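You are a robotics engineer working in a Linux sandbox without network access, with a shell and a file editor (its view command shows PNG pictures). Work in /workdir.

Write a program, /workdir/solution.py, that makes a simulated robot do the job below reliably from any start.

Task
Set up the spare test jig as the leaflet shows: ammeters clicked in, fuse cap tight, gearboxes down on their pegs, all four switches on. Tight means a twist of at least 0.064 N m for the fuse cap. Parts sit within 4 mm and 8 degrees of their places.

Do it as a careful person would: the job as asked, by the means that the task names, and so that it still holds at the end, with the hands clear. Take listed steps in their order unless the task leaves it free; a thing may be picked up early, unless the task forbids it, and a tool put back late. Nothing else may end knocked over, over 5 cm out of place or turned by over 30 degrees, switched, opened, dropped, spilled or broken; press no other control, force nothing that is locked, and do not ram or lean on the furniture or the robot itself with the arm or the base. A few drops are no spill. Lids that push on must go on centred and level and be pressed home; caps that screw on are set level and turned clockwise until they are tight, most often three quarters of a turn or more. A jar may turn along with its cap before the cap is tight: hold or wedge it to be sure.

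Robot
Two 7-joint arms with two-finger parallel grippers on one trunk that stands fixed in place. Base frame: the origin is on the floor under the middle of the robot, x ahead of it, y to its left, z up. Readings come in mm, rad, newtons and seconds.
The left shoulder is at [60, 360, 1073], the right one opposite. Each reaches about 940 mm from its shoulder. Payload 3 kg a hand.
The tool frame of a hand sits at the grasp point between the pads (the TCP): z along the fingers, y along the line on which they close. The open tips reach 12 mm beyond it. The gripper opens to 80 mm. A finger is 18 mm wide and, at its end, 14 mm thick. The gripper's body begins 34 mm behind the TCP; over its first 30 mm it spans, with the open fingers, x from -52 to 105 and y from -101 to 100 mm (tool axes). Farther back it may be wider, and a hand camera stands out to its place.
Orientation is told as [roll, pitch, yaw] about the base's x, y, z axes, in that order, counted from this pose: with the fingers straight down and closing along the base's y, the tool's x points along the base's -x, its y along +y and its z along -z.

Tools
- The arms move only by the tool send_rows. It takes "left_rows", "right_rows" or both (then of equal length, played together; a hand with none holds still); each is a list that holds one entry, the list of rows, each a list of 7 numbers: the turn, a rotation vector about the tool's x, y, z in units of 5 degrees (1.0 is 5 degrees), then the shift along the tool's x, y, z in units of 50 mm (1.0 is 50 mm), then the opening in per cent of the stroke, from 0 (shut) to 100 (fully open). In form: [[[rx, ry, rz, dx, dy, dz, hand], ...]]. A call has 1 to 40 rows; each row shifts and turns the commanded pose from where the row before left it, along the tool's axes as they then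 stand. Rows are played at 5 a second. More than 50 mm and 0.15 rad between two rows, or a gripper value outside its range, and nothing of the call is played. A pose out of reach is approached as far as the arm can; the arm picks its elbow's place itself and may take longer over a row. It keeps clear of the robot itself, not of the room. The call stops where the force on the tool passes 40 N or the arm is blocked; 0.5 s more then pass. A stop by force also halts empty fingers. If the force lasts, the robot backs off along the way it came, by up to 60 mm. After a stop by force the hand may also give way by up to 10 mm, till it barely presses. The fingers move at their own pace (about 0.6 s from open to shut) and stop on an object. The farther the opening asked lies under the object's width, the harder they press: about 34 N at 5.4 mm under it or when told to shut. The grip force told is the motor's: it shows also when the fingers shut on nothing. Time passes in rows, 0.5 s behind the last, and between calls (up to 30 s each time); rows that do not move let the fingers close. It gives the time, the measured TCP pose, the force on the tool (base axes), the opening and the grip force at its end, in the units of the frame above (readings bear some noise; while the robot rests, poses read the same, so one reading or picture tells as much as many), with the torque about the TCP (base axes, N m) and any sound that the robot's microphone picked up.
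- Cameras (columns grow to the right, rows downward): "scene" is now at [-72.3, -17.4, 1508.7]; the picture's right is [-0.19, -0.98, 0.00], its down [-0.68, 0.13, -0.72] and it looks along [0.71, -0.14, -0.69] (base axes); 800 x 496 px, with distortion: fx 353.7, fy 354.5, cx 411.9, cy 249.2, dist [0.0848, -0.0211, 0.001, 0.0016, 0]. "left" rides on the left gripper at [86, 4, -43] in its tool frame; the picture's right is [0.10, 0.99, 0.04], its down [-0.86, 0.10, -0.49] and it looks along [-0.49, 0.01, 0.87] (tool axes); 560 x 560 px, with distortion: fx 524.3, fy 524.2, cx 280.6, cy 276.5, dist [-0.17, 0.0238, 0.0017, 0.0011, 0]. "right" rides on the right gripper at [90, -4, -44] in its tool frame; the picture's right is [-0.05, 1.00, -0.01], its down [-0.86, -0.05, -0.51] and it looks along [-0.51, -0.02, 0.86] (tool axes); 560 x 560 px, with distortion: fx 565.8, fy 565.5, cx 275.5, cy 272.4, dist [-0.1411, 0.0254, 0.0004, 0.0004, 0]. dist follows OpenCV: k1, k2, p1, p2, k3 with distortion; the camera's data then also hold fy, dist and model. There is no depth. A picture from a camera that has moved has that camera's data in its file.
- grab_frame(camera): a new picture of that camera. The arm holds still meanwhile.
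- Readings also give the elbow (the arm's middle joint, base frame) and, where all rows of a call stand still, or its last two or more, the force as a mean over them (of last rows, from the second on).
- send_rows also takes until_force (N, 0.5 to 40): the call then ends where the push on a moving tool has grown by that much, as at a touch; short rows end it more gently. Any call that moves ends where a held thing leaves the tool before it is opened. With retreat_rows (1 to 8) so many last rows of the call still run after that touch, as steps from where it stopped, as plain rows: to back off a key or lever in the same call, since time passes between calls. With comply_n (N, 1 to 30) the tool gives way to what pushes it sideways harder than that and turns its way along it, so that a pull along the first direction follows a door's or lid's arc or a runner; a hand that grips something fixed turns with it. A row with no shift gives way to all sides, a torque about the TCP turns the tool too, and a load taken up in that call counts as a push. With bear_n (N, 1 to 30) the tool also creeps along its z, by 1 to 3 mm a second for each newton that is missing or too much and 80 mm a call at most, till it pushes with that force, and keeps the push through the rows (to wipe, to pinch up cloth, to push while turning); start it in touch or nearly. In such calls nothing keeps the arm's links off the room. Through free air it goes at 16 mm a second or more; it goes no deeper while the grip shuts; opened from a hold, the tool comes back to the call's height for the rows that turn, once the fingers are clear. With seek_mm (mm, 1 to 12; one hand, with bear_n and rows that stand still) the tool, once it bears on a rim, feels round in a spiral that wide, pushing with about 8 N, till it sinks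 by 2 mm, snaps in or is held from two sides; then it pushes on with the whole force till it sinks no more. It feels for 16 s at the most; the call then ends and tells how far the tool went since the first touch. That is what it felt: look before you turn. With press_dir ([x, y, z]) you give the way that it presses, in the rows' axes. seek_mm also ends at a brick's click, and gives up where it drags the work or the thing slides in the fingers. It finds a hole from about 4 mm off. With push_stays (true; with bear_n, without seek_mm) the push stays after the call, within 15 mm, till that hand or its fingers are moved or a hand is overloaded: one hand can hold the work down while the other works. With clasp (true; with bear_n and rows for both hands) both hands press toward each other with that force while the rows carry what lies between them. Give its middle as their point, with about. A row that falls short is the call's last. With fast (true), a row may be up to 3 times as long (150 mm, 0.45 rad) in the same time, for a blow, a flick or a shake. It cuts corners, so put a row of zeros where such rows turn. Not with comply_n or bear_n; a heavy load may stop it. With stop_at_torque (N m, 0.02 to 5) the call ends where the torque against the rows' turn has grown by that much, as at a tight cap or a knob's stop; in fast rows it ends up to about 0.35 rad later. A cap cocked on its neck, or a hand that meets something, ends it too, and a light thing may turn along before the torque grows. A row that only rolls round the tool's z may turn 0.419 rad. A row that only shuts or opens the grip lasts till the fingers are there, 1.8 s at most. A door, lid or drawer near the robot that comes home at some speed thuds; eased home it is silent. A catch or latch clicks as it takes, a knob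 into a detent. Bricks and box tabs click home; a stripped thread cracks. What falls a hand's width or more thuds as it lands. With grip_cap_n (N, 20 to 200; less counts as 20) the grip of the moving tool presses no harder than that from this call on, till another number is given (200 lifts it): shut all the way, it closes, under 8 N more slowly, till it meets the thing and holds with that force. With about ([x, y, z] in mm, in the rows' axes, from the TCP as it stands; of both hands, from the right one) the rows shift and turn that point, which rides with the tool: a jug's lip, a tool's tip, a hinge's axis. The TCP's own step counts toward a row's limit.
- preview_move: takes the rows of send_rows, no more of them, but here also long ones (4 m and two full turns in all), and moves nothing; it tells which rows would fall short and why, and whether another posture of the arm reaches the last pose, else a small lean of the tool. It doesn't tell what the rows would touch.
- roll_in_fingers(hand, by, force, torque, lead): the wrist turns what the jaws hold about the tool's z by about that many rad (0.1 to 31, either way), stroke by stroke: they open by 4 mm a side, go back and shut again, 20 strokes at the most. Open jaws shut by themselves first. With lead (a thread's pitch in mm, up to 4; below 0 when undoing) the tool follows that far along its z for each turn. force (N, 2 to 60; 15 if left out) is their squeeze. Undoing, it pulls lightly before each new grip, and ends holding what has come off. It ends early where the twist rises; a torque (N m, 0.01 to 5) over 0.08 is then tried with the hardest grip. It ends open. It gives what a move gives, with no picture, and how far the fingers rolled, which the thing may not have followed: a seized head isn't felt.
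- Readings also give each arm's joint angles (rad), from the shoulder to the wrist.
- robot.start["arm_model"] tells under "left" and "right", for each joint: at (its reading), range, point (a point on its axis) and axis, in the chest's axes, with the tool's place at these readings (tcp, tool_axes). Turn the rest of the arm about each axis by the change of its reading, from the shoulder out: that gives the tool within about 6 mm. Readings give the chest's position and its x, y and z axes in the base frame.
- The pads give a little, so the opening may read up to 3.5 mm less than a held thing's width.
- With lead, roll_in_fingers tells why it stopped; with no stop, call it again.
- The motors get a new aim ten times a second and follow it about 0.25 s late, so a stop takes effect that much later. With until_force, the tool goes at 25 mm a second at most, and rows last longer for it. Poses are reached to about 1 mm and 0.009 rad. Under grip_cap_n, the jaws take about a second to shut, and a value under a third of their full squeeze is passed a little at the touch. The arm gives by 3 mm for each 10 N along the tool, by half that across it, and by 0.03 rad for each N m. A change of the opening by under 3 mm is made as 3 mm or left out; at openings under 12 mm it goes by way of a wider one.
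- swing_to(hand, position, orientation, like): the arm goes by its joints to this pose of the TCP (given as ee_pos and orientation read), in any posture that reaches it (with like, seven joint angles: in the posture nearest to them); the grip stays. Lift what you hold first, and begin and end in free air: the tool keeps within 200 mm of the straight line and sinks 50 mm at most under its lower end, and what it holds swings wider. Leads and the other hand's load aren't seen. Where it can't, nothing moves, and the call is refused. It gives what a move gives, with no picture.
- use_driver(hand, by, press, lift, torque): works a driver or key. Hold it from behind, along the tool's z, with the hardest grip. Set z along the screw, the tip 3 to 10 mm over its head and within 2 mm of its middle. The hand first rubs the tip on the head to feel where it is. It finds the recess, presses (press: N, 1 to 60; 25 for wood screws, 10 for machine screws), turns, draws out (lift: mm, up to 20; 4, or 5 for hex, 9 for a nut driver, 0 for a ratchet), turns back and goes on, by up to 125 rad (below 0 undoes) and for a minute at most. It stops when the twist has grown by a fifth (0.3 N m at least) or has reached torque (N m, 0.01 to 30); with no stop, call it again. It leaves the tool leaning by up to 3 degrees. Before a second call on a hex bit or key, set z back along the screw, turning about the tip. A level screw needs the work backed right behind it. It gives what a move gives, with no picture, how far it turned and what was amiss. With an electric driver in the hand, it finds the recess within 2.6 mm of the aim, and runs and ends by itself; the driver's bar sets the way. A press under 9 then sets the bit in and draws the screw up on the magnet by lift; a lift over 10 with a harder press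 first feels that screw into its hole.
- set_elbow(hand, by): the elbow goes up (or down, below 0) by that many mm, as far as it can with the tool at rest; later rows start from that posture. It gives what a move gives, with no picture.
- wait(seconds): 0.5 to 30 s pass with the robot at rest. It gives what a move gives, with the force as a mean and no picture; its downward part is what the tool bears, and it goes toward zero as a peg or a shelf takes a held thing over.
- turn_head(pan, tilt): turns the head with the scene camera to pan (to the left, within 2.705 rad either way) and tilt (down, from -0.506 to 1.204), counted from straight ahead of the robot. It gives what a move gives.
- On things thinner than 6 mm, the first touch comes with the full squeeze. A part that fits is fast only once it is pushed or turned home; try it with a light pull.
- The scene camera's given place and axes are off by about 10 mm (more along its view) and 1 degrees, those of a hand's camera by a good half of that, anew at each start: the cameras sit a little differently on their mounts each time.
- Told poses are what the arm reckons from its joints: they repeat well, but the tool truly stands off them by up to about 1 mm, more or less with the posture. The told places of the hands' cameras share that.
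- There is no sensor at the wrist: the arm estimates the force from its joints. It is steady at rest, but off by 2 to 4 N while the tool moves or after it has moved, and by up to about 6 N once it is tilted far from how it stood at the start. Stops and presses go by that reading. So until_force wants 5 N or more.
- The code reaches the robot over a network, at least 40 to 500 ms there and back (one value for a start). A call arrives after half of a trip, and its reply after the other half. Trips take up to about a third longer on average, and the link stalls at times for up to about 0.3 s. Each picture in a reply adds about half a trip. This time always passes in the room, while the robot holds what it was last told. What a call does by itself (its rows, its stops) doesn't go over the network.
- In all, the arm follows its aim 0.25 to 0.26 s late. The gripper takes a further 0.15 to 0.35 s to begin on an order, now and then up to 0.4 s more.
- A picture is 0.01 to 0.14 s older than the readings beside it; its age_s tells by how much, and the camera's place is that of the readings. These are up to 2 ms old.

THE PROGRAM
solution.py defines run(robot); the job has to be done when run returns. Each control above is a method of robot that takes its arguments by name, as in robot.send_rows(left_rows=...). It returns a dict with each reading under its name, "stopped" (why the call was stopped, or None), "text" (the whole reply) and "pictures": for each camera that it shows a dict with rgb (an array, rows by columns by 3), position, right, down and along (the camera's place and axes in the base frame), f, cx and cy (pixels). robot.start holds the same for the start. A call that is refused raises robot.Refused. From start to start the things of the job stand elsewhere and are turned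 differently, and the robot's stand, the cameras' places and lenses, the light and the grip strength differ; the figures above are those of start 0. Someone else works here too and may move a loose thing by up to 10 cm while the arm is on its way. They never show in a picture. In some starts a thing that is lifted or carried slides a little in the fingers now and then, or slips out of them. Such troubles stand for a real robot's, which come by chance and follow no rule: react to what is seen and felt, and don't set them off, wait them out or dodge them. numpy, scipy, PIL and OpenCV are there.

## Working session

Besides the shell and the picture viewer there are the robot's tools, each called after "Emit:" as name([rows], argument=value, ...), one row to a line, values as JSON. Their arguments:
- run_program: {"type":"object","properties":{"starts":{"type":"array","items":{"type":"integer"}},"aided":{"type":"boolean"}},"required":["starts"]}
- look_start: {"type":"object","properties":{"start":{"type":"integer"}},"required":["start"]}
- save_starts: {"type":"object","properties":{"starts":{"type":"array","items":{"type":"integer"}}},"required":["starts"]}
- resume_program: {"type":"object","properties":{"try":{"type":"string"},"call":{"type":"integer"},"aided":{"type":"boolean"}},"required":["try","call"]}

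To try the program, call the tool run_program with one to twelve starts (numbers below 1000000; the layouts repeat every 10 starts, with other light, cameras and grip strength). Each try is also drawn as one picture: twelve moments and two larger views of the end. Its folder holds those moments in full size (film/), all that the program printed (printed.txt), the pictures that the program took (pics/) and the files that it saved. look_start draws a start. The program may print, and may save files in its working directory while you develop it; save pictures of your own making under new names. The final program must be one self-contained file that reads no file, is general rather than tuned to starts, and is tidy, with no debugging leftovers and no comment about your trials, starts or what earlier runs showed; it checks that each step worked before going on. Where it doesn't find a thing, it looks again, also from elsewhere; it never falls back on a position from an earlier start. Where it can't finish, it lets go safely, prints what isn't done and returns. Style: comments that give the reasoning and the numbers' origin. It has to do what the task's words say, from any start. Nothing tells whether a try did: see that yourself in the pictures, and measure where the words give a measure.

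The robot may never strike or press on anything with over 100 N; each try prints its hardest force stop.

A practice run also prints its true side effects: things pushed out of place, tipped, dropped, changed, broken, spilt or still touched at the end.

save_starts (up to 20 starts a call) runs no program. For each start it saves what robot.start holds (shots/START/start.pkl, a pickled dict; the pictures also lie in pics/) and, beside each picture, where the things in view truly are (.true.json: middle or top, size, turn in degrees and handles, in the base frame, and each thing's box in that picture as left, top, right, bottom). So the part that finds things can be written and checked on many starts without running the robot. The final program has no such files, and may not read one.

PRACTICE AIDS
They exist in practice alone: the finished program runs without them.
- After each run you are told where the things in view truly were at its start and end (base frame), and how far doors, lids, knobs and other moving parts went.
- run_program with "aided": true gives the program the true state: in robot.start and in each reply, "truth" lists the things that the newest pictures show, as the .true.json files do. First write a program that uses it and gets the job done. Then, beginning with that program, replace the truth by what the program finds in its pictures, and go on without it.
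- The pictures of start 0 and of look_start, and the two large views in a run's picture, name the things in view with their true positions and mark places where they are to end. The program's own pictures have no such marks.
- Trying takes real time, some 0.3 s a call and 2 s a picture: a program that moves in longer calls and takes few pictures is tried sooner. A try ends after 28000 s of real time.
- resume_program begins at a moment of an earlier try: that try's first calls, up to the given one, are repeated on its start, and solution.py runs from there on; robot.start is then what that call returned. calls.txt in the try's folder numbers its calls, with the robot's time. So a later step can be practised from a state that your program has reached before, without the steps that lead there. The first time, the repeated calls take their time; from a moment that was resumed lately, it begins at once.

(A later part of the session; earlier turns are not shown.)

```bash
cd /workdir && cat src/60_cell.py src/80_seating.py src/85_finishing.py
```

```text
# ---------------------------------------------------------------------------
# The robot at the bench, and what it knows of the things there.
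# ---------------------------------------------------------------------------

# The trunk with the head, and the pillars that carry the shoulders, in the base frame.
TRUNK = Boxes.spanning([(-300, 60, -200, 200, 0, 1650), (-100, 170, -480, 480, 0, 1000)])


class Cell:
    def __init__(self, robot):
        self.robot, self.readings = robot, robot.start
        self.hands = [Hand(self, "left"), Hand(self, "right")]
        self.head = Camera()
        self.jig = None
        self.leaflet = None
        self.holder = self.tray = Boxes()
        self.kinds = self.ammeter = self.cap = self.gearbox = None
        self.parts = []
        self.surveys = 0
        self.heard = ""  # every sound so far

    def call(self, control, **arguments):
        self.readings = getattr(self.robot, control)(**arguments)
        self.heard += str(self.readings.get("heard", ""))
        return self.readings

    @property
    def carrier(self):
        return next((hand for hand in self.hands if hand.load), None)

    def fixtures(self):
        """Boxes round what stays where it is: bench, jig and leaflet."""
        if not self.jig:
            return Boxes.spanning([(350, 1500, -1500, 1500, 0, USUAL_BENCH_HEIGHT + 150)])
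        # The bench begins at most 100 mm before the switches; the next bench has tall things on it.
        boxes = Boxes.spanning([(-1500, 1500, -100, 900, -60, 0), (740, 1500, -100, 900, 0, 140),
                                (700, 1500, 230, 900, 0, 330)]).at(self.jig.T) + self.jig.boxes
        return boxes + (self.leaflet or Boxes.spanning([(-330, 380, 290, 600, 0, 310)]).at(self.jig.T))

    def things(self, without=None):
        """Boxes round the holder and the parts that no hand holds."""
        held = [hand.load for hand in self.hands]
        return sum((part.kind.boxes.at(part.T) for part in self.parts if part not in held + [without]), self.holder)

    def hiders(self, without=None):
        """What may stand between a camera and a part."""
        return self.jig.boxes + (self.leaflet or Boxes()) + self.things(without)

    def obstacles(self, without=None):
        boxes = self.fixtures() + TRUNK + self.tray + self.things(without)
        if self.jig and not self.surveys:
            boxes += Boxes.spanning([(-650, 650, -100, 450, 0, 100)]).at(self.jig.T)
        return boxes

    def loose(self, kind):
        return [part for part in self.parts if part.kind is kind and part.seat is None]

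    def open_seats(self, kind):
        taken = [part.seat for part in self.parts if part.kind is kind]
        return [seat for seat in range(len(kind.seats(self.jig))) if seat not in taken]

    def seat_boxes(self, kind):
        """Boxes round the parts of this kind as they will sit."""
        return sum((kind.boxes.at(seat) for seat in kind.seats(self.jig)), Boxes())

    def nearer_hand(self, place):
        return min(self.hands, key=lambda hand: norm(hand.arm.shoulder - place))

    # -- the first look -----------------------------------------------------

    def head_view(self):
        return View(self.robot.grab_frame(camera="scene")["pictures"]["scene"], self.head,
                    self.hands[0].room_taken() + self.hands[1].room_taken())

    def find_jig(self):
        for hand in self.hands:
            hand.park()
        pan, tilt = self.readings["head pan, tilt"]
        for other_pan in (pan + 0.5, pan - 0.5, pan):
            self.jig = spot_jig(self.head_view())
            if self.jig:
                return
            self.call("turn_head", pan=other_pan, tilt=tilt)
        raise Setback("the jig isn't to be seen")

    def tour(self, hand, swerve=0):
        """Pictures of a hand's half of the bench, so that every spot is seen from two sides or more."""
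        # Target (x, y), distance, bearing and dip for the right hand; the left mirrors them.
        stops = [(400, 40, 480, -30, 62), (400, 290, 480, -25, 62), (120, 130, 300, -50, 55), (60, 200, 460, 0, 70),
                 (130, 90, 280, 5, 78), (110, 170, 280, 35, 48), (150, 270, 380, 70, 62), (400, 290, 460, 35, 62),
                 (400, 40, 460, 45, 62), (260, 40, 440, 0, 78)]
        mirror = -hand.arm.side
        views = [hand.look_at(self.jig.point(mirror * x, y, 50), distance, self.jig.bearing + mirror * bearing + swerve, dip)
                 for x, y, distance, bearing, dip in stops]
        return [view for view in views if view]

    def survey(self):
        self.find_jig()
        views = []
        for hand in self.hands:
            own = self.tour(hand)
            hand.park()
            hand.camera.bench_rgb = bench_colour(self.jig, own)
            for view in own:
                view.balance(hand.camera.bench_rgb)
            views += own
        deck = apply(self.jig.T, self.jig.scale * np.stack(grid(range(-180, 181, 40), range(0, 221, 40), [DECK]), 1))
        of_jig = [view for hand in self.hands for view in sorted(
            (view for view in views if view.camera is hand.camera),
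            key=lambda view: -view.sees(deck).mean() / norm(view.eye - deck.mean(0)) ** 2)[:4]]
        self.jig, shares = calibrate(self.jig, of_jig, rough=True)
        note("jig", self.jig.T[:3, 3], self.jig.scale, np.array(shares), [views.index(v) for v in of_jig])  #DEV
        if np.median(shares) < 0.6:
            raise Setback("the jig's edges don't fit the pictures")
        self.kinds = self.gearbox, self.ammeter, self.cap = [kind(self.jig.scale) for kind in (Gearbox, Ammeter, Cap)]
        self.take_stock(views)

    # -- keeping track ------------------------------------------------------

    def take_stock(self, views):
        plan = Plan(self.jig, views, 4, self.jig.boxes)
        self.leaflet = find_leaflet(plan, self.jig.boxes + self.things()) or self.leaflet
        self.holder, self.tray = find_holder(plan, self.jig.boxes), find_tray(plan)
        self.review(views)
        self.find_missing(views, self.kinds)
        self.surveys += 1

    def search(self):
        """Look over the whole bench anew, from other sides than the last time."""
        note("SEARCH")  #DEV
        views = []
        for hand in self.hands:
            hand.other.park()
            views += self.tour(hand, (0, 20, -20, 10, -10)[self.surveys % 5])
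        self.take_stock(views)

    def missing(self, kind):
        return len(self.open_seats(kind)) - len(self.loose(kind))

    def find_missing(self, views, kinds):
        for kind in kinds:
            for floor in (0, DECK * self.jig.scale):  # on the bench, or fallen onto the jig
                if self.missing(kind):
                    lookalike = self.holder if kind is self.gearbox else self.tray
                    self.parts += [Part(kind, T) for T in find_parts(kind, self.missing(kind), self.jig, views,
                                                                     self.hiders(), lookalike, floor)]

    def look_round(self, hand, part, distance, sides, dip):
        """Pictures of a part's place from several sides."""
        away = part.middle - hand.arm.shoulder
        views = []
        for side in sides:
            view = hand.look_at(part.middle, distance, np.degrees(np.arctan2(away[1], away[0])) + side, dip, views, part)
            views += [view] if view else []
        return views

    def review(self, views):
        """Refit the loose parts that these views show; those that are gone are struck off and returned."""
        gone = []
        for part in [part for kind in self.kinds for part in self.loose(kind)]:
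            kind, hiders = part.kind, self.hiders(part)
            showing = [view for view in views if view.sees(apply(part.T, kind.hull), hiders).mean() > 0.6]
            if len(showing) > 1:
                chosen = best_views(showing, part.middle, 0.7 * kind.size, hiders) if len(showing) > 4 else showing
                T, sure = settle(kind, part.T, chosen, hiders)
                sure += 0.1 * (kind.difference(T, part.T) < 3)  # two looks that agree back each other
                note("  review", kind.name, jig_xy(self, part), sure, kind.difference(T, part.T))  #DEV
                if sure < kind.sure_enough + 0.15 or kind.difference(T, part.T) > 3:
                    T, sure = max((T, sure), search_pose(kind, part.middle, chosen, self.jig.floor_under(part.middle), hiders),
                                  key=lambda fit: fit[1])
                    note("    searched", sure, kind.difference(T, part.T))  #DEV
                if sure > kind.sure_enough - 0.03:
                    part.T = T
                else:
                    self.parts.remove(part)
                    gone.append(part)
        show("review", views, [(p.kind.shape, p.T) for p in self.parts])  #DEV
        return gone

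    def inspect(self, part):
        """Look closely at a part and its neighbours; look more widely for any that has been moved."""
        hand = self.nearer_hand(part.middle)
        hand.other.park()
        for gone in self.review(self.look_round(hand, part, 200 + 1.8 * part.kind.size, (-35, 35), 55)):
            if self.missing(gone.kind):
                self.find_missing(self.look_round(hand, gone, 400, (40, 0, -40), 62), [gone.kind])

# ---------------------------------------------------------------------------
# Seating the parts.
# ---------------------------------------------------------------------------

def lower_into(hand, seat):
    """Line the load up over its seat by both hands' cameras, and lower it till it rests there."""
    part, kind, obstacles = hand.load, hand.load.kind, hand.cell.obstacles()
    hover = kind.hover * kind.scale

    def over(height):
        return shift(height * EZ) @ seat @ inverse(hand.load_pose)

    def posture():
        cost, postures = hand.effort(come_and_go(over(0))[None], hand.width + 10, obstacles)
        if not np.isfinite(cost[0]):
            raise Setback(f"the {kind.name} has slid too far in the fingers")
        return postures[0]

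    hand.travel(over(hover + 25), posture())
    measure_load(hand)
    posture()
    if not hand.glide(over(hover + 15), over(hover), step=5, step_angle=0.05, until_force=8):
        hand.settle_at(over(hover))
        for _ in range(3):
            hand.glide(shift(-(hand.tool - over(-6))[2, 3] * EZ) @ hand.tool, step=3, until_force=7)
            note("  lowered", (inverse(seat) @ hand.tool @ hand.load_pose)[:3, 3], hand.force)  #DEV
            if (hand.tool - over(0))[2, 3] < 3 or apart(hand.tool, over(0))[0] > hover:
                break
            hand.hold_still(2, bear_n=8, seek_mm=3, press_dir=hand.downward)
        # The tool's own depth would also be right if the part had slid up between the fingers.
        if not see_load(hand, [hand.other.snap()]) or kind.difference(part.T, seat) > 3.5:
            with suppress(Setback):
                measure_load(hand)
        note("  in", (inverse(seat) @ part.T)[:3, 3], kind.difference(part.T, seat))  #DEV
        if kind.difference(part.T, seat) < 3.5:
            return
    hand.glide(shift((over(hover + 25) - hand.tool)[2, 3] * EZ) @ hand.tool, step=6)
    raise Setback(f"the {kind.name} didn't go into its seat")


def click_in(hand):
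    """Press the ammeter home, harder each time, till it is heard to snap. Push fits take up to about 25 N."""
    for force in (18, 26, 32):
        if hand.cell.heard.count("snap") > len(BAYS) - len(hand.cell.open_seats(hand.load.kind)) + hand.cell.heard.count("pop"):
            return
        hand.glide(shift(-25 * EZ) @ hand.tool, step=1.5, until_force=force)
        note("  pressed", force, hand.tool[2, 3], hand.force)  #DEV


def seat_load(hand, number, spin):
    part, kind = hand.load, hand.load.kind
    seat = kind.seats(hand.cell.jig)[number] @ kind.spins[spin]
    note("SEAT", kind.name, number, hand.name, (seat @ inverse(hand.load_pose))[:3, 2])  #DEV
    lower_into(hand, seat)
    if kind is hand.cell.ammeter:
        click_in(hand)
    hand.let_go()
    T, sure = settle(kind, seat, [hand.snap(), hand.other.snap()], hand.cell.hiders(part))
    note("  SEATED", sure, (inverse(seat) @ T)[:3, 3], kind.difference(T, seat))  #DEV
    part.T, part.seat = seat, number


def advance(hand, prospects):
    """Take the load one step on: into a seat, to the other hand, or down on the bench for a new grip."""
    part = hand.load
    part.handlings += 1
    seating = prospects.seating(hand, hand.grasp)[..., 0] + hand.load_cost
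    passing = prospects.passing(hand, hand.grasp)[0]
    note("options", seating.min(1), passing.min())  #DEV
    if part.handlings <= 7:
        for k in np.argsort(passing + part.kind.rng.uniform(0, 0.5, len(passing)))[:8]:
            take = prospects.takes[hand.other][k]
            meeting = passing[k] < min(seating.min(), PUT_DOWN_COST) and meeting_pose(hand, take)
            if meeting:
                return hand_over(hand, take, meeting)
        if seating.min() < PUT_DOWN_COST + 3 * part.tries:
            hand.load_cost += 4  # a hold that fails here is soon given up
            seat, spin = np.unravel_index(seating.argmin(), seating.shape)
            return seat_load(hand, hand.cell.open_seats(part.kind)[seat], spin)
    return put_down(hand, prospects)


def install(cell, kind):
    """Seat all parts of one kind. Each round does one step and starts from what is seen and held then."""
    setbacks = 0
    for _ in range(20 + 15 * len(cell.open_seats(kind))):
        if not cell.open_seats(kind):
            return
        checkpoint(cell)  #DEV
        try:
            if cell.carrier:
                advance(cell.carrier, Prospects(cell, kind))
            elif cell.loose(kind) and setbacks < 3:
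                fetch(cell, cell.loose(kind), Prospects(cell, kind))
            else:
                cell.search()
            setbacks = 0
        except Setback as setback:
            note("SETBACK", setback)  #DEV
            setbacks += 1
    raise Setback(f"no way was found to seat every {kind.name}")

# ---------------------------------------------------------------------------
# Screwing the cap tight, and the switches.
# ---------------------------------------------------------------------------

def easiest(cell, paths, opening, obstacles, extra_costs=0):
    """The hand and the path (of n x steps x 4 x 4) that take the least effort: hand, number and posture."""
    efforts = {hand: hand.effort(paths, opening, obstacles) for hand in cell.hands}
    hand = min(cell.hands, key=lambda hand: (efforts[hand][0] + extra_costs).min())
    k = (efforts[hand][0] + extra_costs).argmin()
    if not np.isfinite(efforts[hand][0][k]):
        raise Setback("no hand has room there")
    note("  easiest", hand.name, efforts[hand][0][k], paths[k, 0, :3, 2])  #DEV
    return hand, k, efforts[hand][1][k]


def tighten(cell):
    """Turn the cap clockwise, stroke by stroke, till it stands firm.

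    The last bay's post leaves the palm only a part of a turn, and a little more if the hand leans.
    The wrist's torque reading scatters by about 0.07 N m, as much as the twist asked for. So the
    strokes stop at 0.22 N m, and only three short ones in a row count as tight. Under the light
    grip the pads slip at about 0.4 N m, which spares the thread.
    """
    cap = next(part for part in cell.parts if part.kind is cell.cap)
    hub, knob = cell.jig.at(*NECK, NECK_TOP + 11), 20.7 * cell.jig.scale
    starts, leans, strokes = grid(np.arange(0, 360, 5), np.arange(-30, 31, 5), (30, 45, 60, 75))
    tools = hub @ turn(EZ, starts) @ turn(EY, leans) @ pose(TOOL_DOWN) @ shift(-5 * EZ)
    arcs = turn(EZ, -strokes[:, None] * np.linspace(0, 1, 6), hub[:3, 3]) @ tools[:, None]
    hand, k, posture = easiest(cell, np.concatenate([come_and_go(tools), arcs[:, 1:]], 1), knob + 11,
                               cell.obstacles(cap), abs(leans) / 8 + 600 / strokes)
    hand.grip(knob + 11)
    hand.travel(tools[k] @ shift(-STAND_OFF * EZ), posture)
    hand.reach_in(tools[k])
    firm = total = 0
    while firm < 3 and total < 7 * 360:
        hand.grip(0, grip_cap_n=24)
        gripped, before = abs(hand.width - knob) < 4, hand.tool
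        stopped = gripped and hand.glide(*arcs[k, 1:], start=arcs[k, 0], stop_at_torque=0.22)
        turned = apart(hand.tool, before)[1]
        firm = firm + 1 if stopped and turned < 25 else 0
        total += max(turned, 15)
        note("  stroke", hand.width, turned, bool(stopped), hand.force)  #DEV
        hand.grip(knob + 11, grip_cap_n=200)
        if not gripped:
            break
        hand.glide(*arcs[k, min(int(5 * turned / strokes[k]), 4)::-1], start=None if stopped else arcs[k, -1])
    hand.glide(tools[k] @ shift(-STAND_OFF * EZ), step=12)
    note("TIGHT", firm, total)  #DEV
    if firm < 3:
        raise Setback("the fuse cap didn't come tight")


def push_lever(cell, pivot):
    """Push a switch's lever to the back with the shut tips' leading edge. Gives whether it went over."""
    spot = pivot @ shift(16 * cell.jig.scale * EZ)  # on the upright lever, 6 mm under its tip
    yaws, leans, rolls = grid(np.arange(-30, 31, 10), np.arange(15, 66, 5), (0, 180))
    tools = spot @ turn(EZ, yaws) @ turn(EX, leans) @ shift([0, -9, 11.5]) @ turn(EZ, rolls + 90) @ pose(TOOL_DOWN)
    back = spot[:3, 1]
    paths = np.concatenate([come_and_go(shift(-18 * back) @ tools), (shift(6 * back) @ tools)[:, None]], 1)
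    hand, k, posture = easiest(cell, paths, 0, cell.obstacles().without(spot[:3, 3]), abs(yaws) / 6 + abs(leans - 35) / 15)
    hand.grip(0)
    hand.travel(paths[k, 1], posture)
    hand.reach_in(paths[k, 0])
    # The edge meets the lever 8 mm before the spot when it is off, and at the spot when it is on.
    # A switch takes up to about 25 N, and the arm gives by up to 0.3 mm for each of them.
    for force in (12, 20, 28, 34):
        hand.glide(shift((4 + 0.3 * force) * back) @ tools[k], step=2, until_force=force)
        over = (hand.tool - tools[k])[:3, 3] @ back > -2
        note("SWITCH", force, (hand.tool - tools[k])[:3, 3] @ back)  #DEV
        if over:
            break
    hand.glide(paths[k, 0], paths[k, 1], step=12)
    return over


def lever_leans_back(cell, pivot):
    """How much better (-1 to 1) a side view fits the lever on than off; 0 if there is no such view."""
    spot = apply(pivot, 10 * EZ)
    hand = cell.nearer_hand(spot)
    hand.other.park()
    view = hand.look_at(spot, 190, cell.jig.bearing - 60 * hand.arm.side, 30)
    if not view:
        return 0
    lever, hiders = Shape(lever_solids(), cell.jig.scale, 1.0), cell.hiders().without(spot)
    on, off = (agreement([Edges(lever, pivot @ turn(EX, lean), view, 1.5, hiders)], 1.0)[0] for lean in (-16, 16))
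    note("  lever", on, off)  #DEV
    show("lever", [view], [(lever, pivot @ turn(EX, -16))])  #DEV
    return on - off


def switch_on(cell):
    """Each switch counts as on once the finger has felt it go over and a picture doesn't gainsay that."""
    for number, x in enumerate(BAYS, 1):
        pivot = cell.jig.at(*SWITCH_PIVOT + x * EX)
        for _ in range(3):
            with suppress(Setback):
                if push_lever(cell, pivot) and lever_leans_back(cell, pivot) > -0.25:
                    break
        else:
            raise Setback(f"switch {number} didn't stay on")
```

```bash
cd /workdir && cat src/70_moving.py; cat dev/devlib.py
```

```text
# ---------------------------------------------------------------------------
# Getting a part from where it lies into a hand that can seat it.
# ---------------------------------------------------------------------------

# On the scale of Hand.effort, where 2 or 3 is easy.
HANDOVER_COST, SHOVE_COST, PUT_DOWN_COST = 4.0, 14.0, 22.0


def come_and_go(tools):
    """For each working pose: itself, the pose drawn back along the fingers, and the pose lifted."""
    return np.stack([tools, tools @ shift(-STAND_OFF * EZ), shift(STAND_OFF * EZ) @ tools], -3)


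def can_pass(giving, taking):
    """For each pair of grasps: whether both hands have room on the part, also with open fingers."""
    fits = angle_between(giving.poses[:, None, :3, 2], taking.poses[:, :3, 2]) > 75
    i, j = np.nonzero(fits)
    between = inverse(giving.poses[i]) @ taking.poses[j]
    room = finger_boxes(taking.openings[j]).at(between).gap(finger_boxes(giving.openings[i]), 4) > 3
    body = HAND_BODY + CAMERA_CASE.at(USUAL_MOUNT).grown(8)
    room[room] = (finger_boxes(taking.openings[j[room]]) + body).at(between[room]).gap(
        finger_boxes(giving.openings[i[room]]) + body, 5) > 4
    fits[i, j] = room
    return fits


class Prospects:
    """What it still costs to seat a part of one kind, for each hand and grasp, by way of handovers."""

    def __init__(self, cell, kind):
        self.cell, self.kind = cell, kind
        grasps = kind.grasps
        direct = {hand: self.seating(hand, grasps).min((0, 1)) + grasps.costs for hand in cell.hands}
        # Grasps worth passing to: the best that seat the part, and a spread of others in between.
        best = {hand: np.argsort(direct[hand])[:60] for hand in cell.hands}
        self.takes = {hand: grasps[best[hand]] for hand in cell.hands}
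        self.values = {hand: direct[hand][best[hand]] for hand in cell.hands}
        spread = np.argsort(grasps.costs + kind.rng.uniform(0, 3, len(grasps)))[:150]
        via = {hand: self.passing(hand, grasps[spread]).min(1) + grasps.costs[spread] for hand in cell.hands}
        self.takes = {hand: grasps[np.r_[best[hand], spread]] for hand in cell.hands}
        self.values = {hand: np.r_[self.values[hand], via[hand]] for hand in cell.hands}

    def seating(self, hand, grasps):
        """The effort of seating with these grasps, by open seat, spin and grasp."""
        kind, obstacles = self.kind, self.cell.obstacles()
        spun, seats = grasps.spun(kind.spins), kind.seats(self.cell.jig)
        costs = [hand.effort(come_and_go(seats[seat] @ spun.poses), spun.openings, obstacles)[0]
                 for seat in self.cell.open_seats(kind)]
        return np.reshape(costs, (-1, len(kind.spins), len(grasps))) + kind.awkwardness(grasps)

    def passing(self, hand, grasps):
        """The cost from each of these grasps on, if the other hand takes over with each of its own."""
        fits = can_pass(grasps, self.takes[hand.other]) & self.kind.passable
        return np.where(fits, HANDOVER_COST + self.values[hand.other], np.inf)

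    def onward(self, hand, grasps):
        return np.minimum(np.minimum(self.seating(hand, grasps).min((0, 1)), self.passing(hand, grasps).min(1)),
                          PUT_DOWN_COST)

    def anew(self, poses):
        """The cost of picking the part up again from each of these poses and seating it."""
        costs, obstacles = np.full(len(poses), PUT_DOWN_COST + 8), self.cell.obstacles()
        for hand in self.cell.hands:
            takes, values = self.takes[hand].spun(self.kind.spins), np.tile(self.values[hand], len(self.kind.spins))
            i, j = np.nonzero((poses[:, 2, :3] @ takes.poses[:, :3, 2].T < -0.5) & np.isfinite(values)
                              & (abs(poses[:, 2, :3] @ takes.poses[:, :3, 1].T) < 0.1))
            efforts = hand.effort(come_and_go(poses[i] @ takes.poses[j]), takes.openings[j], obstacles)[0]
            np.minimum.at(costs, i, efforts + values[j])
        return costs


def last_look(hand, part):
    """Make sure from close by that the part is still there: it may be moved while the arm is on its way."""
    kind, view = part.kind, hand.snap()
    T, matches = fit_pose(kind.shape, part.T, [view], (3, 2, 1), hand.cell.hiders(part), trust(part.T, 0.35, 0.4))
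    share, worth = agreement(matches, 0.9)
    note("  last look", share, worth, kind.difference(T, part.T))  #DEV
    show("last", [view], [(kind.shape, T)])  #DEV
    if worth > 10 and (share < 0.4 or kind.difference(T, part.T) > 3.5):
        raise Setback(f"the {kind.name} isn't where it was")
    part.T = T


def see_load(hand, views):
    """Measure how the part sits in the fingers; it may have turned as they shut, or slid since.

    The views are the other hand's. The hand's own camera sees too little of the part to search
    with, but it fixes the depth that they leave open. Gives whether the pictures bear the measure out.
    """
    hand.check_load()
    part, kind, tool, own = hand.load, hand.load.kind, hand.tool, hand.snap()
    expected, hiders, fingers = tool @ hand.load_pose, hand.cell.hiders(), finger_boxes(hand.width).at(tool)

    def doubt(poses):
        return (np.minimum(kind.difference(poses, expected), 25) / 400
                + np.maximum(abs(kind.boxes.at(poses).gap(fingers)) - 3, 0) / 50)

    def refined(T):
        for reaches in ((5, 4, 3), (3, 2, 1.2)):
            T, matches = fit_pose(kind.shape, T, views + [own], reaches, hiders, trust(T, 1, 2))
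        return T, agreement(matches, 1.0)[0] - doubt(T[None])[0]

    T, share = refined(expected)
    note("  load", len(views), share, kind.difference(T, expected))  #DEV
    # Where that is in doubt, first slides from the expected hold are tried, then all holds of this width.
    misfit = abs(kind.grasps.widths - hand.width)
    for enough, holds, count, wobble in ((0.65 + (kind.difference(T, expected) > 3), hand.load_pose[None], 4000, 0.15),
                                         (0.6, inverse(kind.grasps.poses[misfit < misfit.min() + 3]), 30000, 0.02)):
        if share < enough:
            slides = kind.rng.normal(size=(count, 6)) * [7, 1, 7, wobble, 0.4, wobble] * kind.rng.uniform(0.2, 1.5, (count, 1))
            searched = narrow_in(kind, nudged(tool, slides) @ kind.rng.choice(holds, count), views, hiders, doubt, 12)
            T, share = max((T, share), refined(searched[0]), key=lambda fit: fit[1])
            note("    searched", share, searched[1], kind.difference(T, expected))  #DEV
    show("load", views + [own], [(kind.shape, T)])  #DEV
    clear = share > 0.42 + min(kind.difference(T, expected), 5) / 60
    if clear:
        hand.load_pose = inverse(tool) @ T
    part.T = tool @ hand.load_pose
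    return clear


def side_view(hand, part, unlike=()):
    """A list with this hand's picture of a part that the other hand works on; empty if it gets none."""
    away = part.middle - hand.arm.shoulder
    view = hand.look_at(part.middle, 160 + 1.6 * part.kind.size,
                        np.degrees(np.arctan2(away[1], away[0])) - 20 * hand.arm.side, 25, unlike, part)
    return [view] if view else []


def measure_load(hand):
    """The other hand looks at the load from two sides, and from more as long as it isn't clear how it sits."""
    part = hand.load
    part.T = hand.tool @ hand.load_pose
    views = side_view(hand.other, part)
    for _ in range(3):
        views += side_view(hand.other, part, views)
        if views and see_load(hand, views):
            return
    raise Setback(f"it isn't clear how the {part.kind.name} sits in the fingers")


class Pick:
    """The best way to pick a part up: hand, grasp, posture and cost; the cost is inf if there is none."""

    def __init__(self, cell, part, prospects=None, makeshift=False, also=Boxes()):
        self.part, self.cost, self.effort = part, np.inf, np.inf
        kind, obstacles = part.kind, cell.obstacles(part) + also
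        near = obstacles.near(part.middle, 220)

        def promising(tools):
            ok = np.max([hand.arm.slack(tools) for hand in cell.hands], 0) > 3
            ok[ok] = (HAND_BODY + CAMERA_CASE.at(USUAL_MOUNT) + finger_boxes(5)).at(tools[ok]).gap(near, 2) > 1
            return ok

        if kind.boxes.at(shift(np.outer((12, 25), EZ)) @ part.T).gap(cell.things(part)).min() < -7:
            return  # something lies on it
        grasps = kind.makeshifts(part.T, promising) if makeshift else kind.grasps.spun(kind.spins)
        for hand in cell.hands:
            costs, postures = hand.effort(come_and_go(part.T @ grasps.entries), grasps.openings, obstacles)
            costs += grasps.costs + part.grudge(part.T @ grasps.entries)
            best = np.argsort(costs)[:120]
            best = best[np.isfinite(costs[best])]
            if len(best):
                totals = costs[best] + (0.7 * prospects.onward(hand, grasps[best]) if prospects else 0)
                if totals.min() < self.cost:
                    k = best[totals.argmin()]
                    self.cost, self.effort, self.hand = totals.min(), costs[k], hand
                    self.grasp, self.posture = grasps[k], postures[k]

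    def carry_out(self):
        hand, part, grasp = self.hand, self.part, self.grasp
        note("PICK", part.kind.name, jig_xy(hand.cell, part), hand.name, self.cost, self.effort, grasp.entries[:3, 1:].T, grasp.widths, grasp.openings)  #DEV
        part.failed_tools.append(part.T @ grasp.entries)
        hand.grip(grasp.openings)
        hand.travel(part.T @ grasp.entries @ shift(-STAND_OFF * EZ), self.posture)
        last_look(hand, part)
        hand.reach_in(part.T @ grasp.entries)
        hand.take(part, grasp)
        hand.lift_clear()
        hand.check_load()
        part.failed_tools.pop()


def unease(cell, kind, poses):
    """How badly a part would lie at these poses: close to other things, far off, or near the bench's edges."""
    middles = apply(poses, kind.centre)
    x, y, _ = apply(inverse(cell.jig.T), middles).T
    far = np.min([norm((middles - hand.arm.shoulder)[:, :2], axis=1) for hand in cell.hands], 0)
    return np.maximum(far - 680, 0) / 25 + np.maximum(60 - y, 0) / 15 + np.maximum(abs(x) - 480, 0) / 10


class Shove:
    """The best way to slide a part into the open with shut fingers: pushed from behind or drawn by its top."""

    def __init__(self, cell, part):
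        self.part, self.effort = part, np.inf
        kind, rng, count = part.kind, part.kind.rng, 12000
        around = cell.hiders(part) + cell.tray
        ways, lengths = apply(turn(EZ, np.arange(0, 360, 3)), EX), np.arange(0, 241, 10.0)
        ways = ways[abs(ways @ part.T[:3, 2]) > 0.9] if len(kind.spins) > 1 else ways  # or it would roll away
        poses = (shift(ways[:, None] * lengths[:, None]) @ part.T).reshape(-1, 4, 4)
        gaps = kind.boxes.at(poses).gap(around, 60).reshape(-1, len(lengths))
        costs = unease(cell, kind, poses).reshape(gaps.shape) - 1.5 * np.sqrt(np.maximum(gaps, 0)) + lengths / 60
        gains = np.where(np.minimum.accumulate(gaps, 1) > np.minimum(gaps[:, :1], 2) - 3, costs[:, :1] - costs, 0)
        if gains.max(initial=0) < 1:
            return
        i, j = np.unravel_index(rng.choice(np.flatnonzero(gains > 0.5 * gains.max()), count), gains.shape)
        points, normals = apply(part.T, kind.skin[0]), kind.skin[1] @ part.T[:3, :3].T
        from_middle = (points - part.middle) * [1, 1, 0] / kind.size
        on_top = (normals[:, 2] > 0.7) & (points[:, 2] > points[:, 2].max() - 3) & (norm(from_middle, axis=1) < 0.6)
        behind = (ways @ normals.T < -0.8) & (abs(np.cross(EZ, ways) @ from_middle.T) < 0.35) & kind.passable
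        k = np.array([rng.choice(np.flatnonzero(row)) if row.any() else -1 for row in (on_top | behind)[i]])
        i, j, k = i[k >= 0], j[k >= 0], k[k >= 0]
        facing = np.where(on_top[k, None], EZ, normals[k])
        leans = rng.uniform(0, 55, len(k))
        tools = (turn(apply(turn(EZ, rng.uniform(0, 360, len(k))), EX), leans)
                 @ turn(EZ, rng.uniform(0, 360, len(k))) @ pose(TOOL_DOWN))
        # The shut tips are a block; the middle of its leading face, edge or corner goes to the spot.
        toward, tips = -(facing[:, None] @ tools[:, :3, :3])[:, 0], np.array([9, 14, 11.5])
        leading = np.clip(toward / 0.3, -1, 1) * tips
        back = ((abs(toward) * tips - toward * leading).sum(1) + 3)[:, None] * facing
        tools = shift(points[k] + back) @ tools @ shift(-leading)
        moves = ways[i] * lengths[j, None]
        paths = np.concatenate([come_and_go(tools), shift(moves[:, None] * [[0.33], [0.66], [1]]) @ tools[:, None]], 1)
        for hand in cell.hands:
            efforts, postures = hand.effort(paths, 0, cell.obstacles(part))
            efforts += (SHOVE_COST + gains.max() - gains[i, j] + leans / 20 + part.grudge(tools) + 3 * ~on_top[k]
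                        + 4 * abs((np.cross(EZ, ways[i]) * from_middle[k]).sum(1)))
            efforts[(finger_boxes(0) + hand.body).at(paths[:, :2]).gap(kind.boxes.at(part.T)).min(1) < 1] = np.inf
            if efforts.min(initial=np.inf) < self.effort:
                n = efforts.argmin()
                self.effort, self.hand, self.posture = efforts[n], hand, postures[n]
                self.tool, self.move, self.by_top = inverse(part.T) @ tools[n], moves[n], on_top[k[n]]

    def carry_out(self):
        hand, part = self.hand, self.part
        note("SHOVE", part.kind.name, jig_xy(hand.cell, part), hand.name, self.effort, self.move, self.by_top, (part.T @ self.tool)[:3, 2])  #DEV
        part.failed_tools.append(part.T @ self.tool)
        hand.grip(0)
        hand.travel(part.T @ self.tool @ shift(-STAND_OFF * EZ), self.posture)
        last_look(hand, part)
        hand.reach_in(part.T @ self.tool)
        start = hand.tool
        if self.by_top:  # the rubber tips hold better on the part than the part does on the bench
            hand.glide(shift(-12 * EZ) @ start, step=2, until_force=6)
            hand.glide(hand.tool, hand.tool, shift(self.move) @ hand.tool, step=6.5, bear_n=6, press_dir=hand.downward)
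        else:
            hand.glide(shift(self.move) @ start, step=6.5, until_force=10)
        part.T = shift((hand.tool - start)[:3, 3] * [1, 1, 0]) @ part.T
        hand.lift_clear()


def best_way(cell, part, prospects=None):
    """A neat pick if there is an easy one; else the least awkward of that, a makeshift pick and a shove."""
    way = Pick(cell, part, prospects)
    if way.effort > 9:
        way = min(way, Pick(cell, part, prospects, makeshift=True), key=lambda pick: pick.cost)
    if way.effort > SHOVE_COST + 4:
        way = min(way, Shove(cell, part), key=lambda way: way.effort)
    return way


def fetch(cell, parts, prospects=None):
    """Pick up the easiest of these parts, or slide it to where it can be picked up."""
    efforts = [Pick(cell, part).effort + 3 * part.tries for part in parts]
    if min(efforts) > 9:
        efforts = [min(best_way(cell, part).effort, 60) + 3 * part.tries for part in parts]
    part = parts[np.argmin(efforts)]
    part.tries += 1
    cell.inspect(part)
    if part in cell.parts:
        way = best_way(cell, part, prospects)
        if not np.isfinite(way.effort):
            raise Setback(f"no way to get at the {part.kind.name}")
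        way.carry_out()


def meeting_pose(giver, take):
    """A pose for the part, low over the bench, at which both arms are at ease: (pose, postures) or None."""
    cell, taker, kind = giver.cell, giver.other, giver.load.kind
    count = 6000
    places = apply(cell.jig.T, kind.rng.uniform([-450, 70, 150], [450, 190, 330], (count, 3)))
    poses = pose(Rotation.random(count, random_state=kind.rng).as_matrix(), places) @ shift(-kind.centre)
    gives, takes = poses @ inverse(giver.load_pose), poses @ take.poses
    keep = np.nonzero((giver.arm.slack(gives) > 25) & (taker.arm.slack(takes) > 25))[0]
    obstacles = cell.obstacles().grown(15)
    cost, q_give = giver.effort(come_and_go(gives[keep]), giver.width, obstacles)
    more, q_take = taker.effort(come_and_go(takes[keep]), take.openings, obstacles)
    cost += more + (places[keep, 2] - cell.jig.bench) / 100 + 0.1 * ((q_give - giver.joints) ** 2).sum(1)
    cost[kind.boxes.at(poses[keep]).gap(obstacles) < 15] = np.inf
    for k in np.argsort(cost)[:40]:
        hands = [hand.body.at(T[keep[k]]) for hand, T in ((giver, gives), (taker, takes))]
        links = [giver.arm.link_boxes(q_give[k]), taker.arm.link_boxes(q_take[k])]
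        if np.isfinite(cost[k]) and min(links[0].gap(hands[1] + links[1]), links[1].gap(hands[0])) > 30:
            note("  meeting", apply(inverse(cell.jig.T), places[keep[k]]), cost[k])  #DEV
            return poses[keep[k]], q_give[k], q_take[k]
    return None


def hand_over(giver, take, meeting):
    taker, part = giver.other, giver.load
    T, q_give, q_take = meeting
    note("HANDOVER to", taker.name, take.poses[:3, 1:].T, take.widths)  #DEV
    giver.travel(T @ inverse(giver.load_pose), q_give)
    taker.grip(take.openings)
    taker.travel(T @ take.poses @ shift(-(STAND_OFF + 35) * EZ), q_take)
    if not see_load(giver, [taker.snap()]):
        measure_load(giver)
        raise Setback(f"the {part.kind.name} needed a closer look")
    tool = part.T @ take.poses
    giving = (finger_boxes(giver.width + 8) + giver.body).at(giver.tool)
    if apart(part.T, T)[1] > 15 or taker.boxes().at(tool).gap(giving) < 0.5:
        raise Setback(f"the {part.kind.name} has slid too far for this handover")
    taker.reach_in(tool)
    taker.take(part, take, tolerance=3.5)
    giver.let_go()
    taker.check_load()


def put_down(hand, prospects=None):
    """Lay the load on a free spot of the bench, so that it is easy to take anew."""
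    cell, part, kind, count = hand.cell, hand.load, hand.load.kind, 5000
    rng, obstacles = kind.rng, cell.obstacles()
    stands = rng.choice(kind.stands, count) @ rng.choice(kind.spins, count)
    # If no proper stand suits this grasp, it is set down askew and left to settle.
    tilts = rng.normal(size=(count, 3)) * rng.choice([0, 0, 0, 0.2, 0.6], (count, 1))
    poses = pose(rotation(tilts)) @ turn(EZ, rng.uniform(0, 360, count)) @ stands @ shift(-kind.centre)
    poses[:, :3, 3] += apply(cell.jig.T, rng.uniform([-530, 20, 0], [530, 330, 0], (count, 3)))
    poses[:, 2, 3] += cell.jig.bench - kind.lowest(poses)
    gaps = kind.boxes.at(poses).gap(cell.hiders() + cell.tray + cell.seat_boxes(cell.ammeter).grown(60), 60)
    costs, postures = hand.effort(come_and_go(poses @ inverse(hand.load_pose)), hand.width + 10, obstacles)
    costs += unease(cell, kind, poses) + 40 * norm(tilts, axis=1) + np.where(gaps > 8, (60 - gaps) / 10, np.inf)
    best = np.argsort(costs)[:80]
    if prospects:
        costs[best] += prospects.anew(poses[best])
    k = best[costs[best].argmin()]
    if not np.isfinite(costs[k]):
        raise Setback(f"no place to put the {kind.name} down")
    note("PUT DOWN", apply(inverse(cell.jig.T), poses[k, :3, 3]), poses[k, 2, :3], costs[k], gaps[k])  #DEV
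    hand.travel(shift(STAND_OFF * EZ) @ poses[k] @ inverse(hand.load_pose), postures[k])
    with suppress(Setback):  # even a part that can't be made out has to go down somehow
        measure_load(hand)
    hand.check_load()
    tool = poses[k] @ inverse(hand.load_pose)
    if (finger_boxes(hand.width) + hand.body).at(shift(3 * EZ) @ tool).gap(obstacles) < 0:
        raise Setback(f"the {kind.name} has slid in the fingers")
    hand.glide(shift(30 * EZ) @ tool, shift(-8 * EZ) @ tool, step=4, step_angle=0.06, until_force=6)
    part.T, part.handlings, part.failed_tools = hand.tool @ hand.load_pose, 0, []
    hand.let_go()


# ---- dev only ----
import pickle, time, os, traceback
np.set_printoptions(precision=2, suppress=True, linewidth=200)
DEV = dict(calls=0, t=0.0, shown=0, t0=time.time())
def note(*a):
    def f(x):
        if isinstance(x, (float, np.floating)): return '%.3f' % x if abs(x) < 2 else '%.1f' % x
        return ' '.join(str(np.array(x) if isinstance(x, list) else x).split())
    line = '%d %.0fs ' % (DEV['calls'], DEV['t']) + (a[0] if isinstance(a[0], str) else f(a[0])) + ' ' + ' '.join(f(x) for x in a[1:])
    if DEV.get('live'): open('log.txt', 'a').write(line + '\n')
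    else: print(line)
def show(tag, views, items):
    if not DEV.get('live') or not views: return
    ims = []
    for v in views[:4]:
        im = v.rgb.copy()
        for shape, T in items:
            idx, _, _ = shape.outline(apply(inverse(T), v.eye)); P = apply(T, shape.points[idx])
            for p in v.project(P[v.sees(P)]): cv2.circle(im, tuple(np.round(p * 16).astype(int)), 16, (255, 0, 255), -1, cv2.LINE_AA, 4)
        im = cv2.resize(im[::-1, ::-1] if im.shape[0] == im.shape[1] else im, (592, 592)); cv2.putText(im, '%d %s' % (DEV['calls'], tag), (5, 585), 0, 0.7, (255, 0, 0), 2); ims.append(im)
    cv2.imwrite('v%04d_%s.jpg' % (DEV['calls'], tag), np.hstack(ims)[:, :, ::-1])
class Spy:
    def __init__(self, robot):
        self.r, self.start, self.Refused = robot, robot.start, robot.Refused; DEV['live'] = True
    def __getattr__(self, name):
        fn = getattr(self.r, name)
        def call(**k):
            try: out = fn(**k)
            except self.r.Refused as e:
                note('REFUSED', name, str(e)[:300]); raise
            DEV['calls'] += 1; DEV['t'] = out.get('time_s', DEV['t']); DEV['last'] = out
            extra = [l for l in out.get('text', '').split('\n') if l and not l.startswith(('left_', 'right_', 'time_s', 'chest', 'head pan', 'stops so far', 'left joints', 'right joints'))]
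            if name != 'grab_frame' and (out.get('stopped') or extra): note('    >', name, [x for x in k if 'rows' not in x], (out.get('stopped') or '')[:110], ' | '.join(l for l in extra if not l.startswith('stopped'))[:300])
            return out
        return call
def checkpoint(cell, tag=''):
    r, rd = cell.robot, cell.readings; cell.robot = None; cell.readings = {k: v for k, v in rd.items() if k != 'pictures'}
    def enc(o): return o
    st = dict(readings=cell.readings, start={k: v for k, v in r.start.items()} if not DEV.get('saved') else None, jig=(cell.jig.T, cell.jig.scale),
              flat=[None if b is None else (b.poses, b.halves) for b in (cell.leaflet, cell.holder, cell.tray)],
              parts=[(cell.kinds.index(p.kind), p.T, p.seat) for p in cell.parts],
              hands=[(h.camera.correction, h.camera.bench_rgb, h.told_mounts, h.opening, cell.parts.index(h.load) if h.load else None, h.load_pose) for h in cell.hands])
    if not DEV.get('saved'): pickle.dump(st.pop('start'), open('start.pkl', 'wb'))
    DEV['saved'] = True
    pickle.dump(st, open('cp%d.pkl' % DEV['calls'], 'wb')); cell.robot, cell.readings = r, rd; note('CHECKPOINT', tag)
def restore(robot, folder, call, live=True):
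    st = pickle.load(open(f'/workdir/runs/{folder}/cp{call}.pkl', 'rb')); now = robot.start if live else st['readings']
    robot.start = pickle.load(open(f'/workdir/runs/{folder}/start.pkl', 'rb')); cell = Cell(robot); DEV['calls'] = call
    cell.readings = now if 'left_ee_pos' in now else st['readings']; cell.jig = Jig(*st['jig']); cell.surveys = 1
    cell.leaflet, cell.holder, cell.tray = [None if b is None else Boxes(*b) for b in st['flat']]
    cell.kinds = cell.gearbox, cell.ammeter, cell.cap = [k(cell.jig.scale) for k in (Gearbox, Ammeter, Cap)]
    for k, T, seat in st['parts']: cell.parts.append(Part(cell.kinds[k], T)); cell.parts[-1].seat = seat
    for h, (co, rgb, tm, op, ld, lp) in zip(cell.hands, st['hands']):
        h.camera.correction, h.camera.bench_rgb, h.told_mounts, h.opening, h.load, h.load_pose = co, rgb, tm, op, None if ld is None else cell.parts[ld], lp
    return cell
def jig_xy(cell, part): return apply(inverse(cell.jig.T), part.middle).round()
def quick(robot):
    L = pickle.load(open('/workdir/dev/q/keys.pkl', 'rb'))[round(float(robot.start['pictures']['left']['f']), 1)]
    cell = restore(Spy(robot), f'../dev/q/q{L}', 0)
    for hand in cell.hands: hand.park()
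    return cell
```

```bash
cd /workdir && grep -h "SEATED" runs/0*/log.txt | cut -c1-100 | tail -60; cat dev/e11.py dev/e12.py; cat dev/t_plan.py dev/l.sh dev/lg.sh dev/par.sh
```

```text
114 186s   SEATED 0.710 [-0.71 0.26 0.68] 0.995
239 406s   SEATED 0.733 [-0.87 -0.09 0.63] 1.018
304 514s   SEATED 0.733 [-1.05 0.06 0.82] 1.265
368 627s   SEATED 0.713 [-3.51 -4.61 0.22] 4.6
420 727s   SEATED 0.643 [0.16 0.64 0.14] 1.273
454 776s   SEATED 0.687 [ 0.89 -0.61 -0.16] 0.868
591 1047s   SEATED 0.638 [-0.55 1.21 0.28] 1.839
655 1147s   SEATED 0.690 [ 0.36 0.78 -0.23] 1.364
1359 2998s   SEATED 0.688 [0.32 0.2 0.12] 0.466
198 408s   SEATED 0.753 [0.07 1.77 1.37] 2.2
31 53s   SEATED 0.774 [-0.25 0.98 1.56] 1.855
35 65s   SEATED 0.828 [0.55 2.66 1.42] 3.3
def run(robot):
    cell = quick(robot); install(cell, cell.cap); tighten(cell)
    cap = [p for p in cell.parts if p.kind is cell.cap][0]
    vs = cell.look_round(cell.hands[1], cap, 200, (-35, 35), 30); T, sure = settle(cap.kind, cap.T, vs, cell.hiders(cap)); note('CAP', sure, (inverse(cap.T) @ T)[:3, 3]); show('cap', vs, [(cap.kind.shape, T)])
    recs = []
    for bay in range(4):
        spot = cell.jig.at(*SWITCH_PIVOT + [BAYS[bay], 0, 10])[:3, 3]; hand = cell.nearer_hand(spot)
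        for state in (0, 1):
            for b, dip in ((-70 * hand.arm.side, 30), (-40 * hand.arm.side, 60)):
                v = hand.look_at(spot, 190, cell.jig.bearing + b, dip)
                if v: v.look = None; recs.append((bay, state, dict(v.__dict__, camera=(v.camera.correction, v.camera.bench_rgb), hiders=(v.hiders.poses, v.hiders.halves))))
            if not state:
                for force in (8, 16, 24, 32):
                    if switch_on(cell, bay, force): break
    pickle.dump(recs, open('sw.pkl', 'wb'))
    for hand in cell.hands: hand.park()
def run(robot):
    cell = restore(Spy(robot), '024_start5', 14); DEV['calls'] = 35
    hand = cell.hands[1]; cap = hand.load; hand.load = None; cap.T = cell.cap.seats(cell.jig)[0]; cap.seat = 0; hand.opening = hand.width
    hub = cell.jig.at(*NECK, NECK_TOP + 11)
    old = cell.call
    def call(control, **k):
        out = old(control, **k)
        note(control[:4], [x for x in k if 'rows' not in x], (inverse(hub) @ hand.tool @ shift(5 * EZ))[:3, 3], 'lean', angle_between(hand.tool[:3, 2], -EZ), hand.tool[2, 1], 'w', hand.width, 'F', hand.force @ hub[:3, :3], 'y', hand.tool[:3, 1] @ hub[:3, :3])
        if k.get('grip_cap_n') == 200:
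            o = cell.robot.grab_frame(camera=hand.name); t = [x for x in o.get('truth', []) if 'cap' in str(x)][0]; note('TRUTH', t['centre'], t['yaw'], t['foot_top_z'], t['tilt'])
        if DEV['calls'] > 75: raise Setback()
        return out
    cell.call = call
    with suppress(Setback): tighten(cell)
from data import *
import sys,warnings; warnings.simplefilter('ignore')
class R: pass
def scene(L):
    r=R(); r.start=raw(L)['start']; cell=Cell(r); cell.jig,views=calibrated(L); cell.leaflet,cell.holder,cell.tray=pickle.load(open(f'flat{L}.pkl','rb')); cell.surveys=1
    for h,i in zip(cell.hands,(1,12)): h.camera=views[i].camera
    cell.kinds=cell.gearbox,cell.ammeter,cell.cap=[K(cell.jig.scale) for K in (Gearbox,Ammeter,Cap)]
    cell.parts=[Part(cell.kinds[k],T) for k,T,_ in pickle.load(open(f'parts{L}.pkl','rb'))]
    return cell
def descr(w):
    if not np.isfinite(w.effort): return 'NONE'
    if isinstance(w,Shove): return 'shove %s %.1f %s top=%s lean %d'%(w.hand.name,w.effort,(w.move@w.hand.cell.jig.T[:3,:3]).round(),w.by_top,angle_between((w.part.T@w.tool)[:3,2],-EZ))
    g=w.grasp; return 'pick %s %.1f (%.1f) lean %d w%d o%d skew %d'%(w.hand.name,w.effort,g.costs,angle_between((w.part.T@g.entries)[:3,2],-EZ),g.widths,g.openings,apart(g.poses,g.entries)[1])
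if __name__=='__main__':
  for L in map(int,sys.argv[1:]):
    cell=scene(L); print('L',L)
    for kind in (cell.ammeter,cell.cap,cell.gearbox):
        while cell.loose(kind):
            t=time.time(); w=min([Pick(cell,p) for p in cell.loose(kind)],key=lambda w:w.effort)
            if w.effort>9:
                w=min([best_way(cell,p) for p in cell.loose(kind)],key=lambda w:w.effort); print('  ',kind.name,jig_xy(cell,w.part),descr(w),round(time.time()-t,1))
            cell.parts.remove(w.part)
#!/bin/bash
# l.sh RUN [from] [to] [width]: log lines between two calls
awk -v a=${2:-0} -v b=${3:-99999} '$1>=a && $1<=b' /workdir/runs/$1*/log.txt | sed 's/; the commanded pose[^[]*//; s/the force on the tool changed by as much as was asked/FORCE/; s/stopped in row/row/; s/ (\(left\|right\) hand)//; s/send_rows //' | grep -v CHECKPOINT | cut -c1-${4:-200}
#!/bin/bash
# short log
grep -E "^[0-9]+ [0-9]+s +(PICK|SHOVE|HANDOVER|PUT|SEAT|SETBACK|SEARCH|REFUSED|TIGHT|SWITCH|FINAL)|heard|stopped.*(40 N|blocked)" /workdir/runs/$1/log.txt | cut -c1-${2:-130}
#!/bin/bash
cd /workdir/dev; export OMP_NUM_THREADS=1 OPENBLAS_NUM_THREADS=1
python $1 0 1 2 3 4 > /tmp/a.txt 2>&1 & python $1 5 6 7 8 9 > /tmp/b.txt 2>&1; wait; cat /tmp/a.txt /tmp/b.txt
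```

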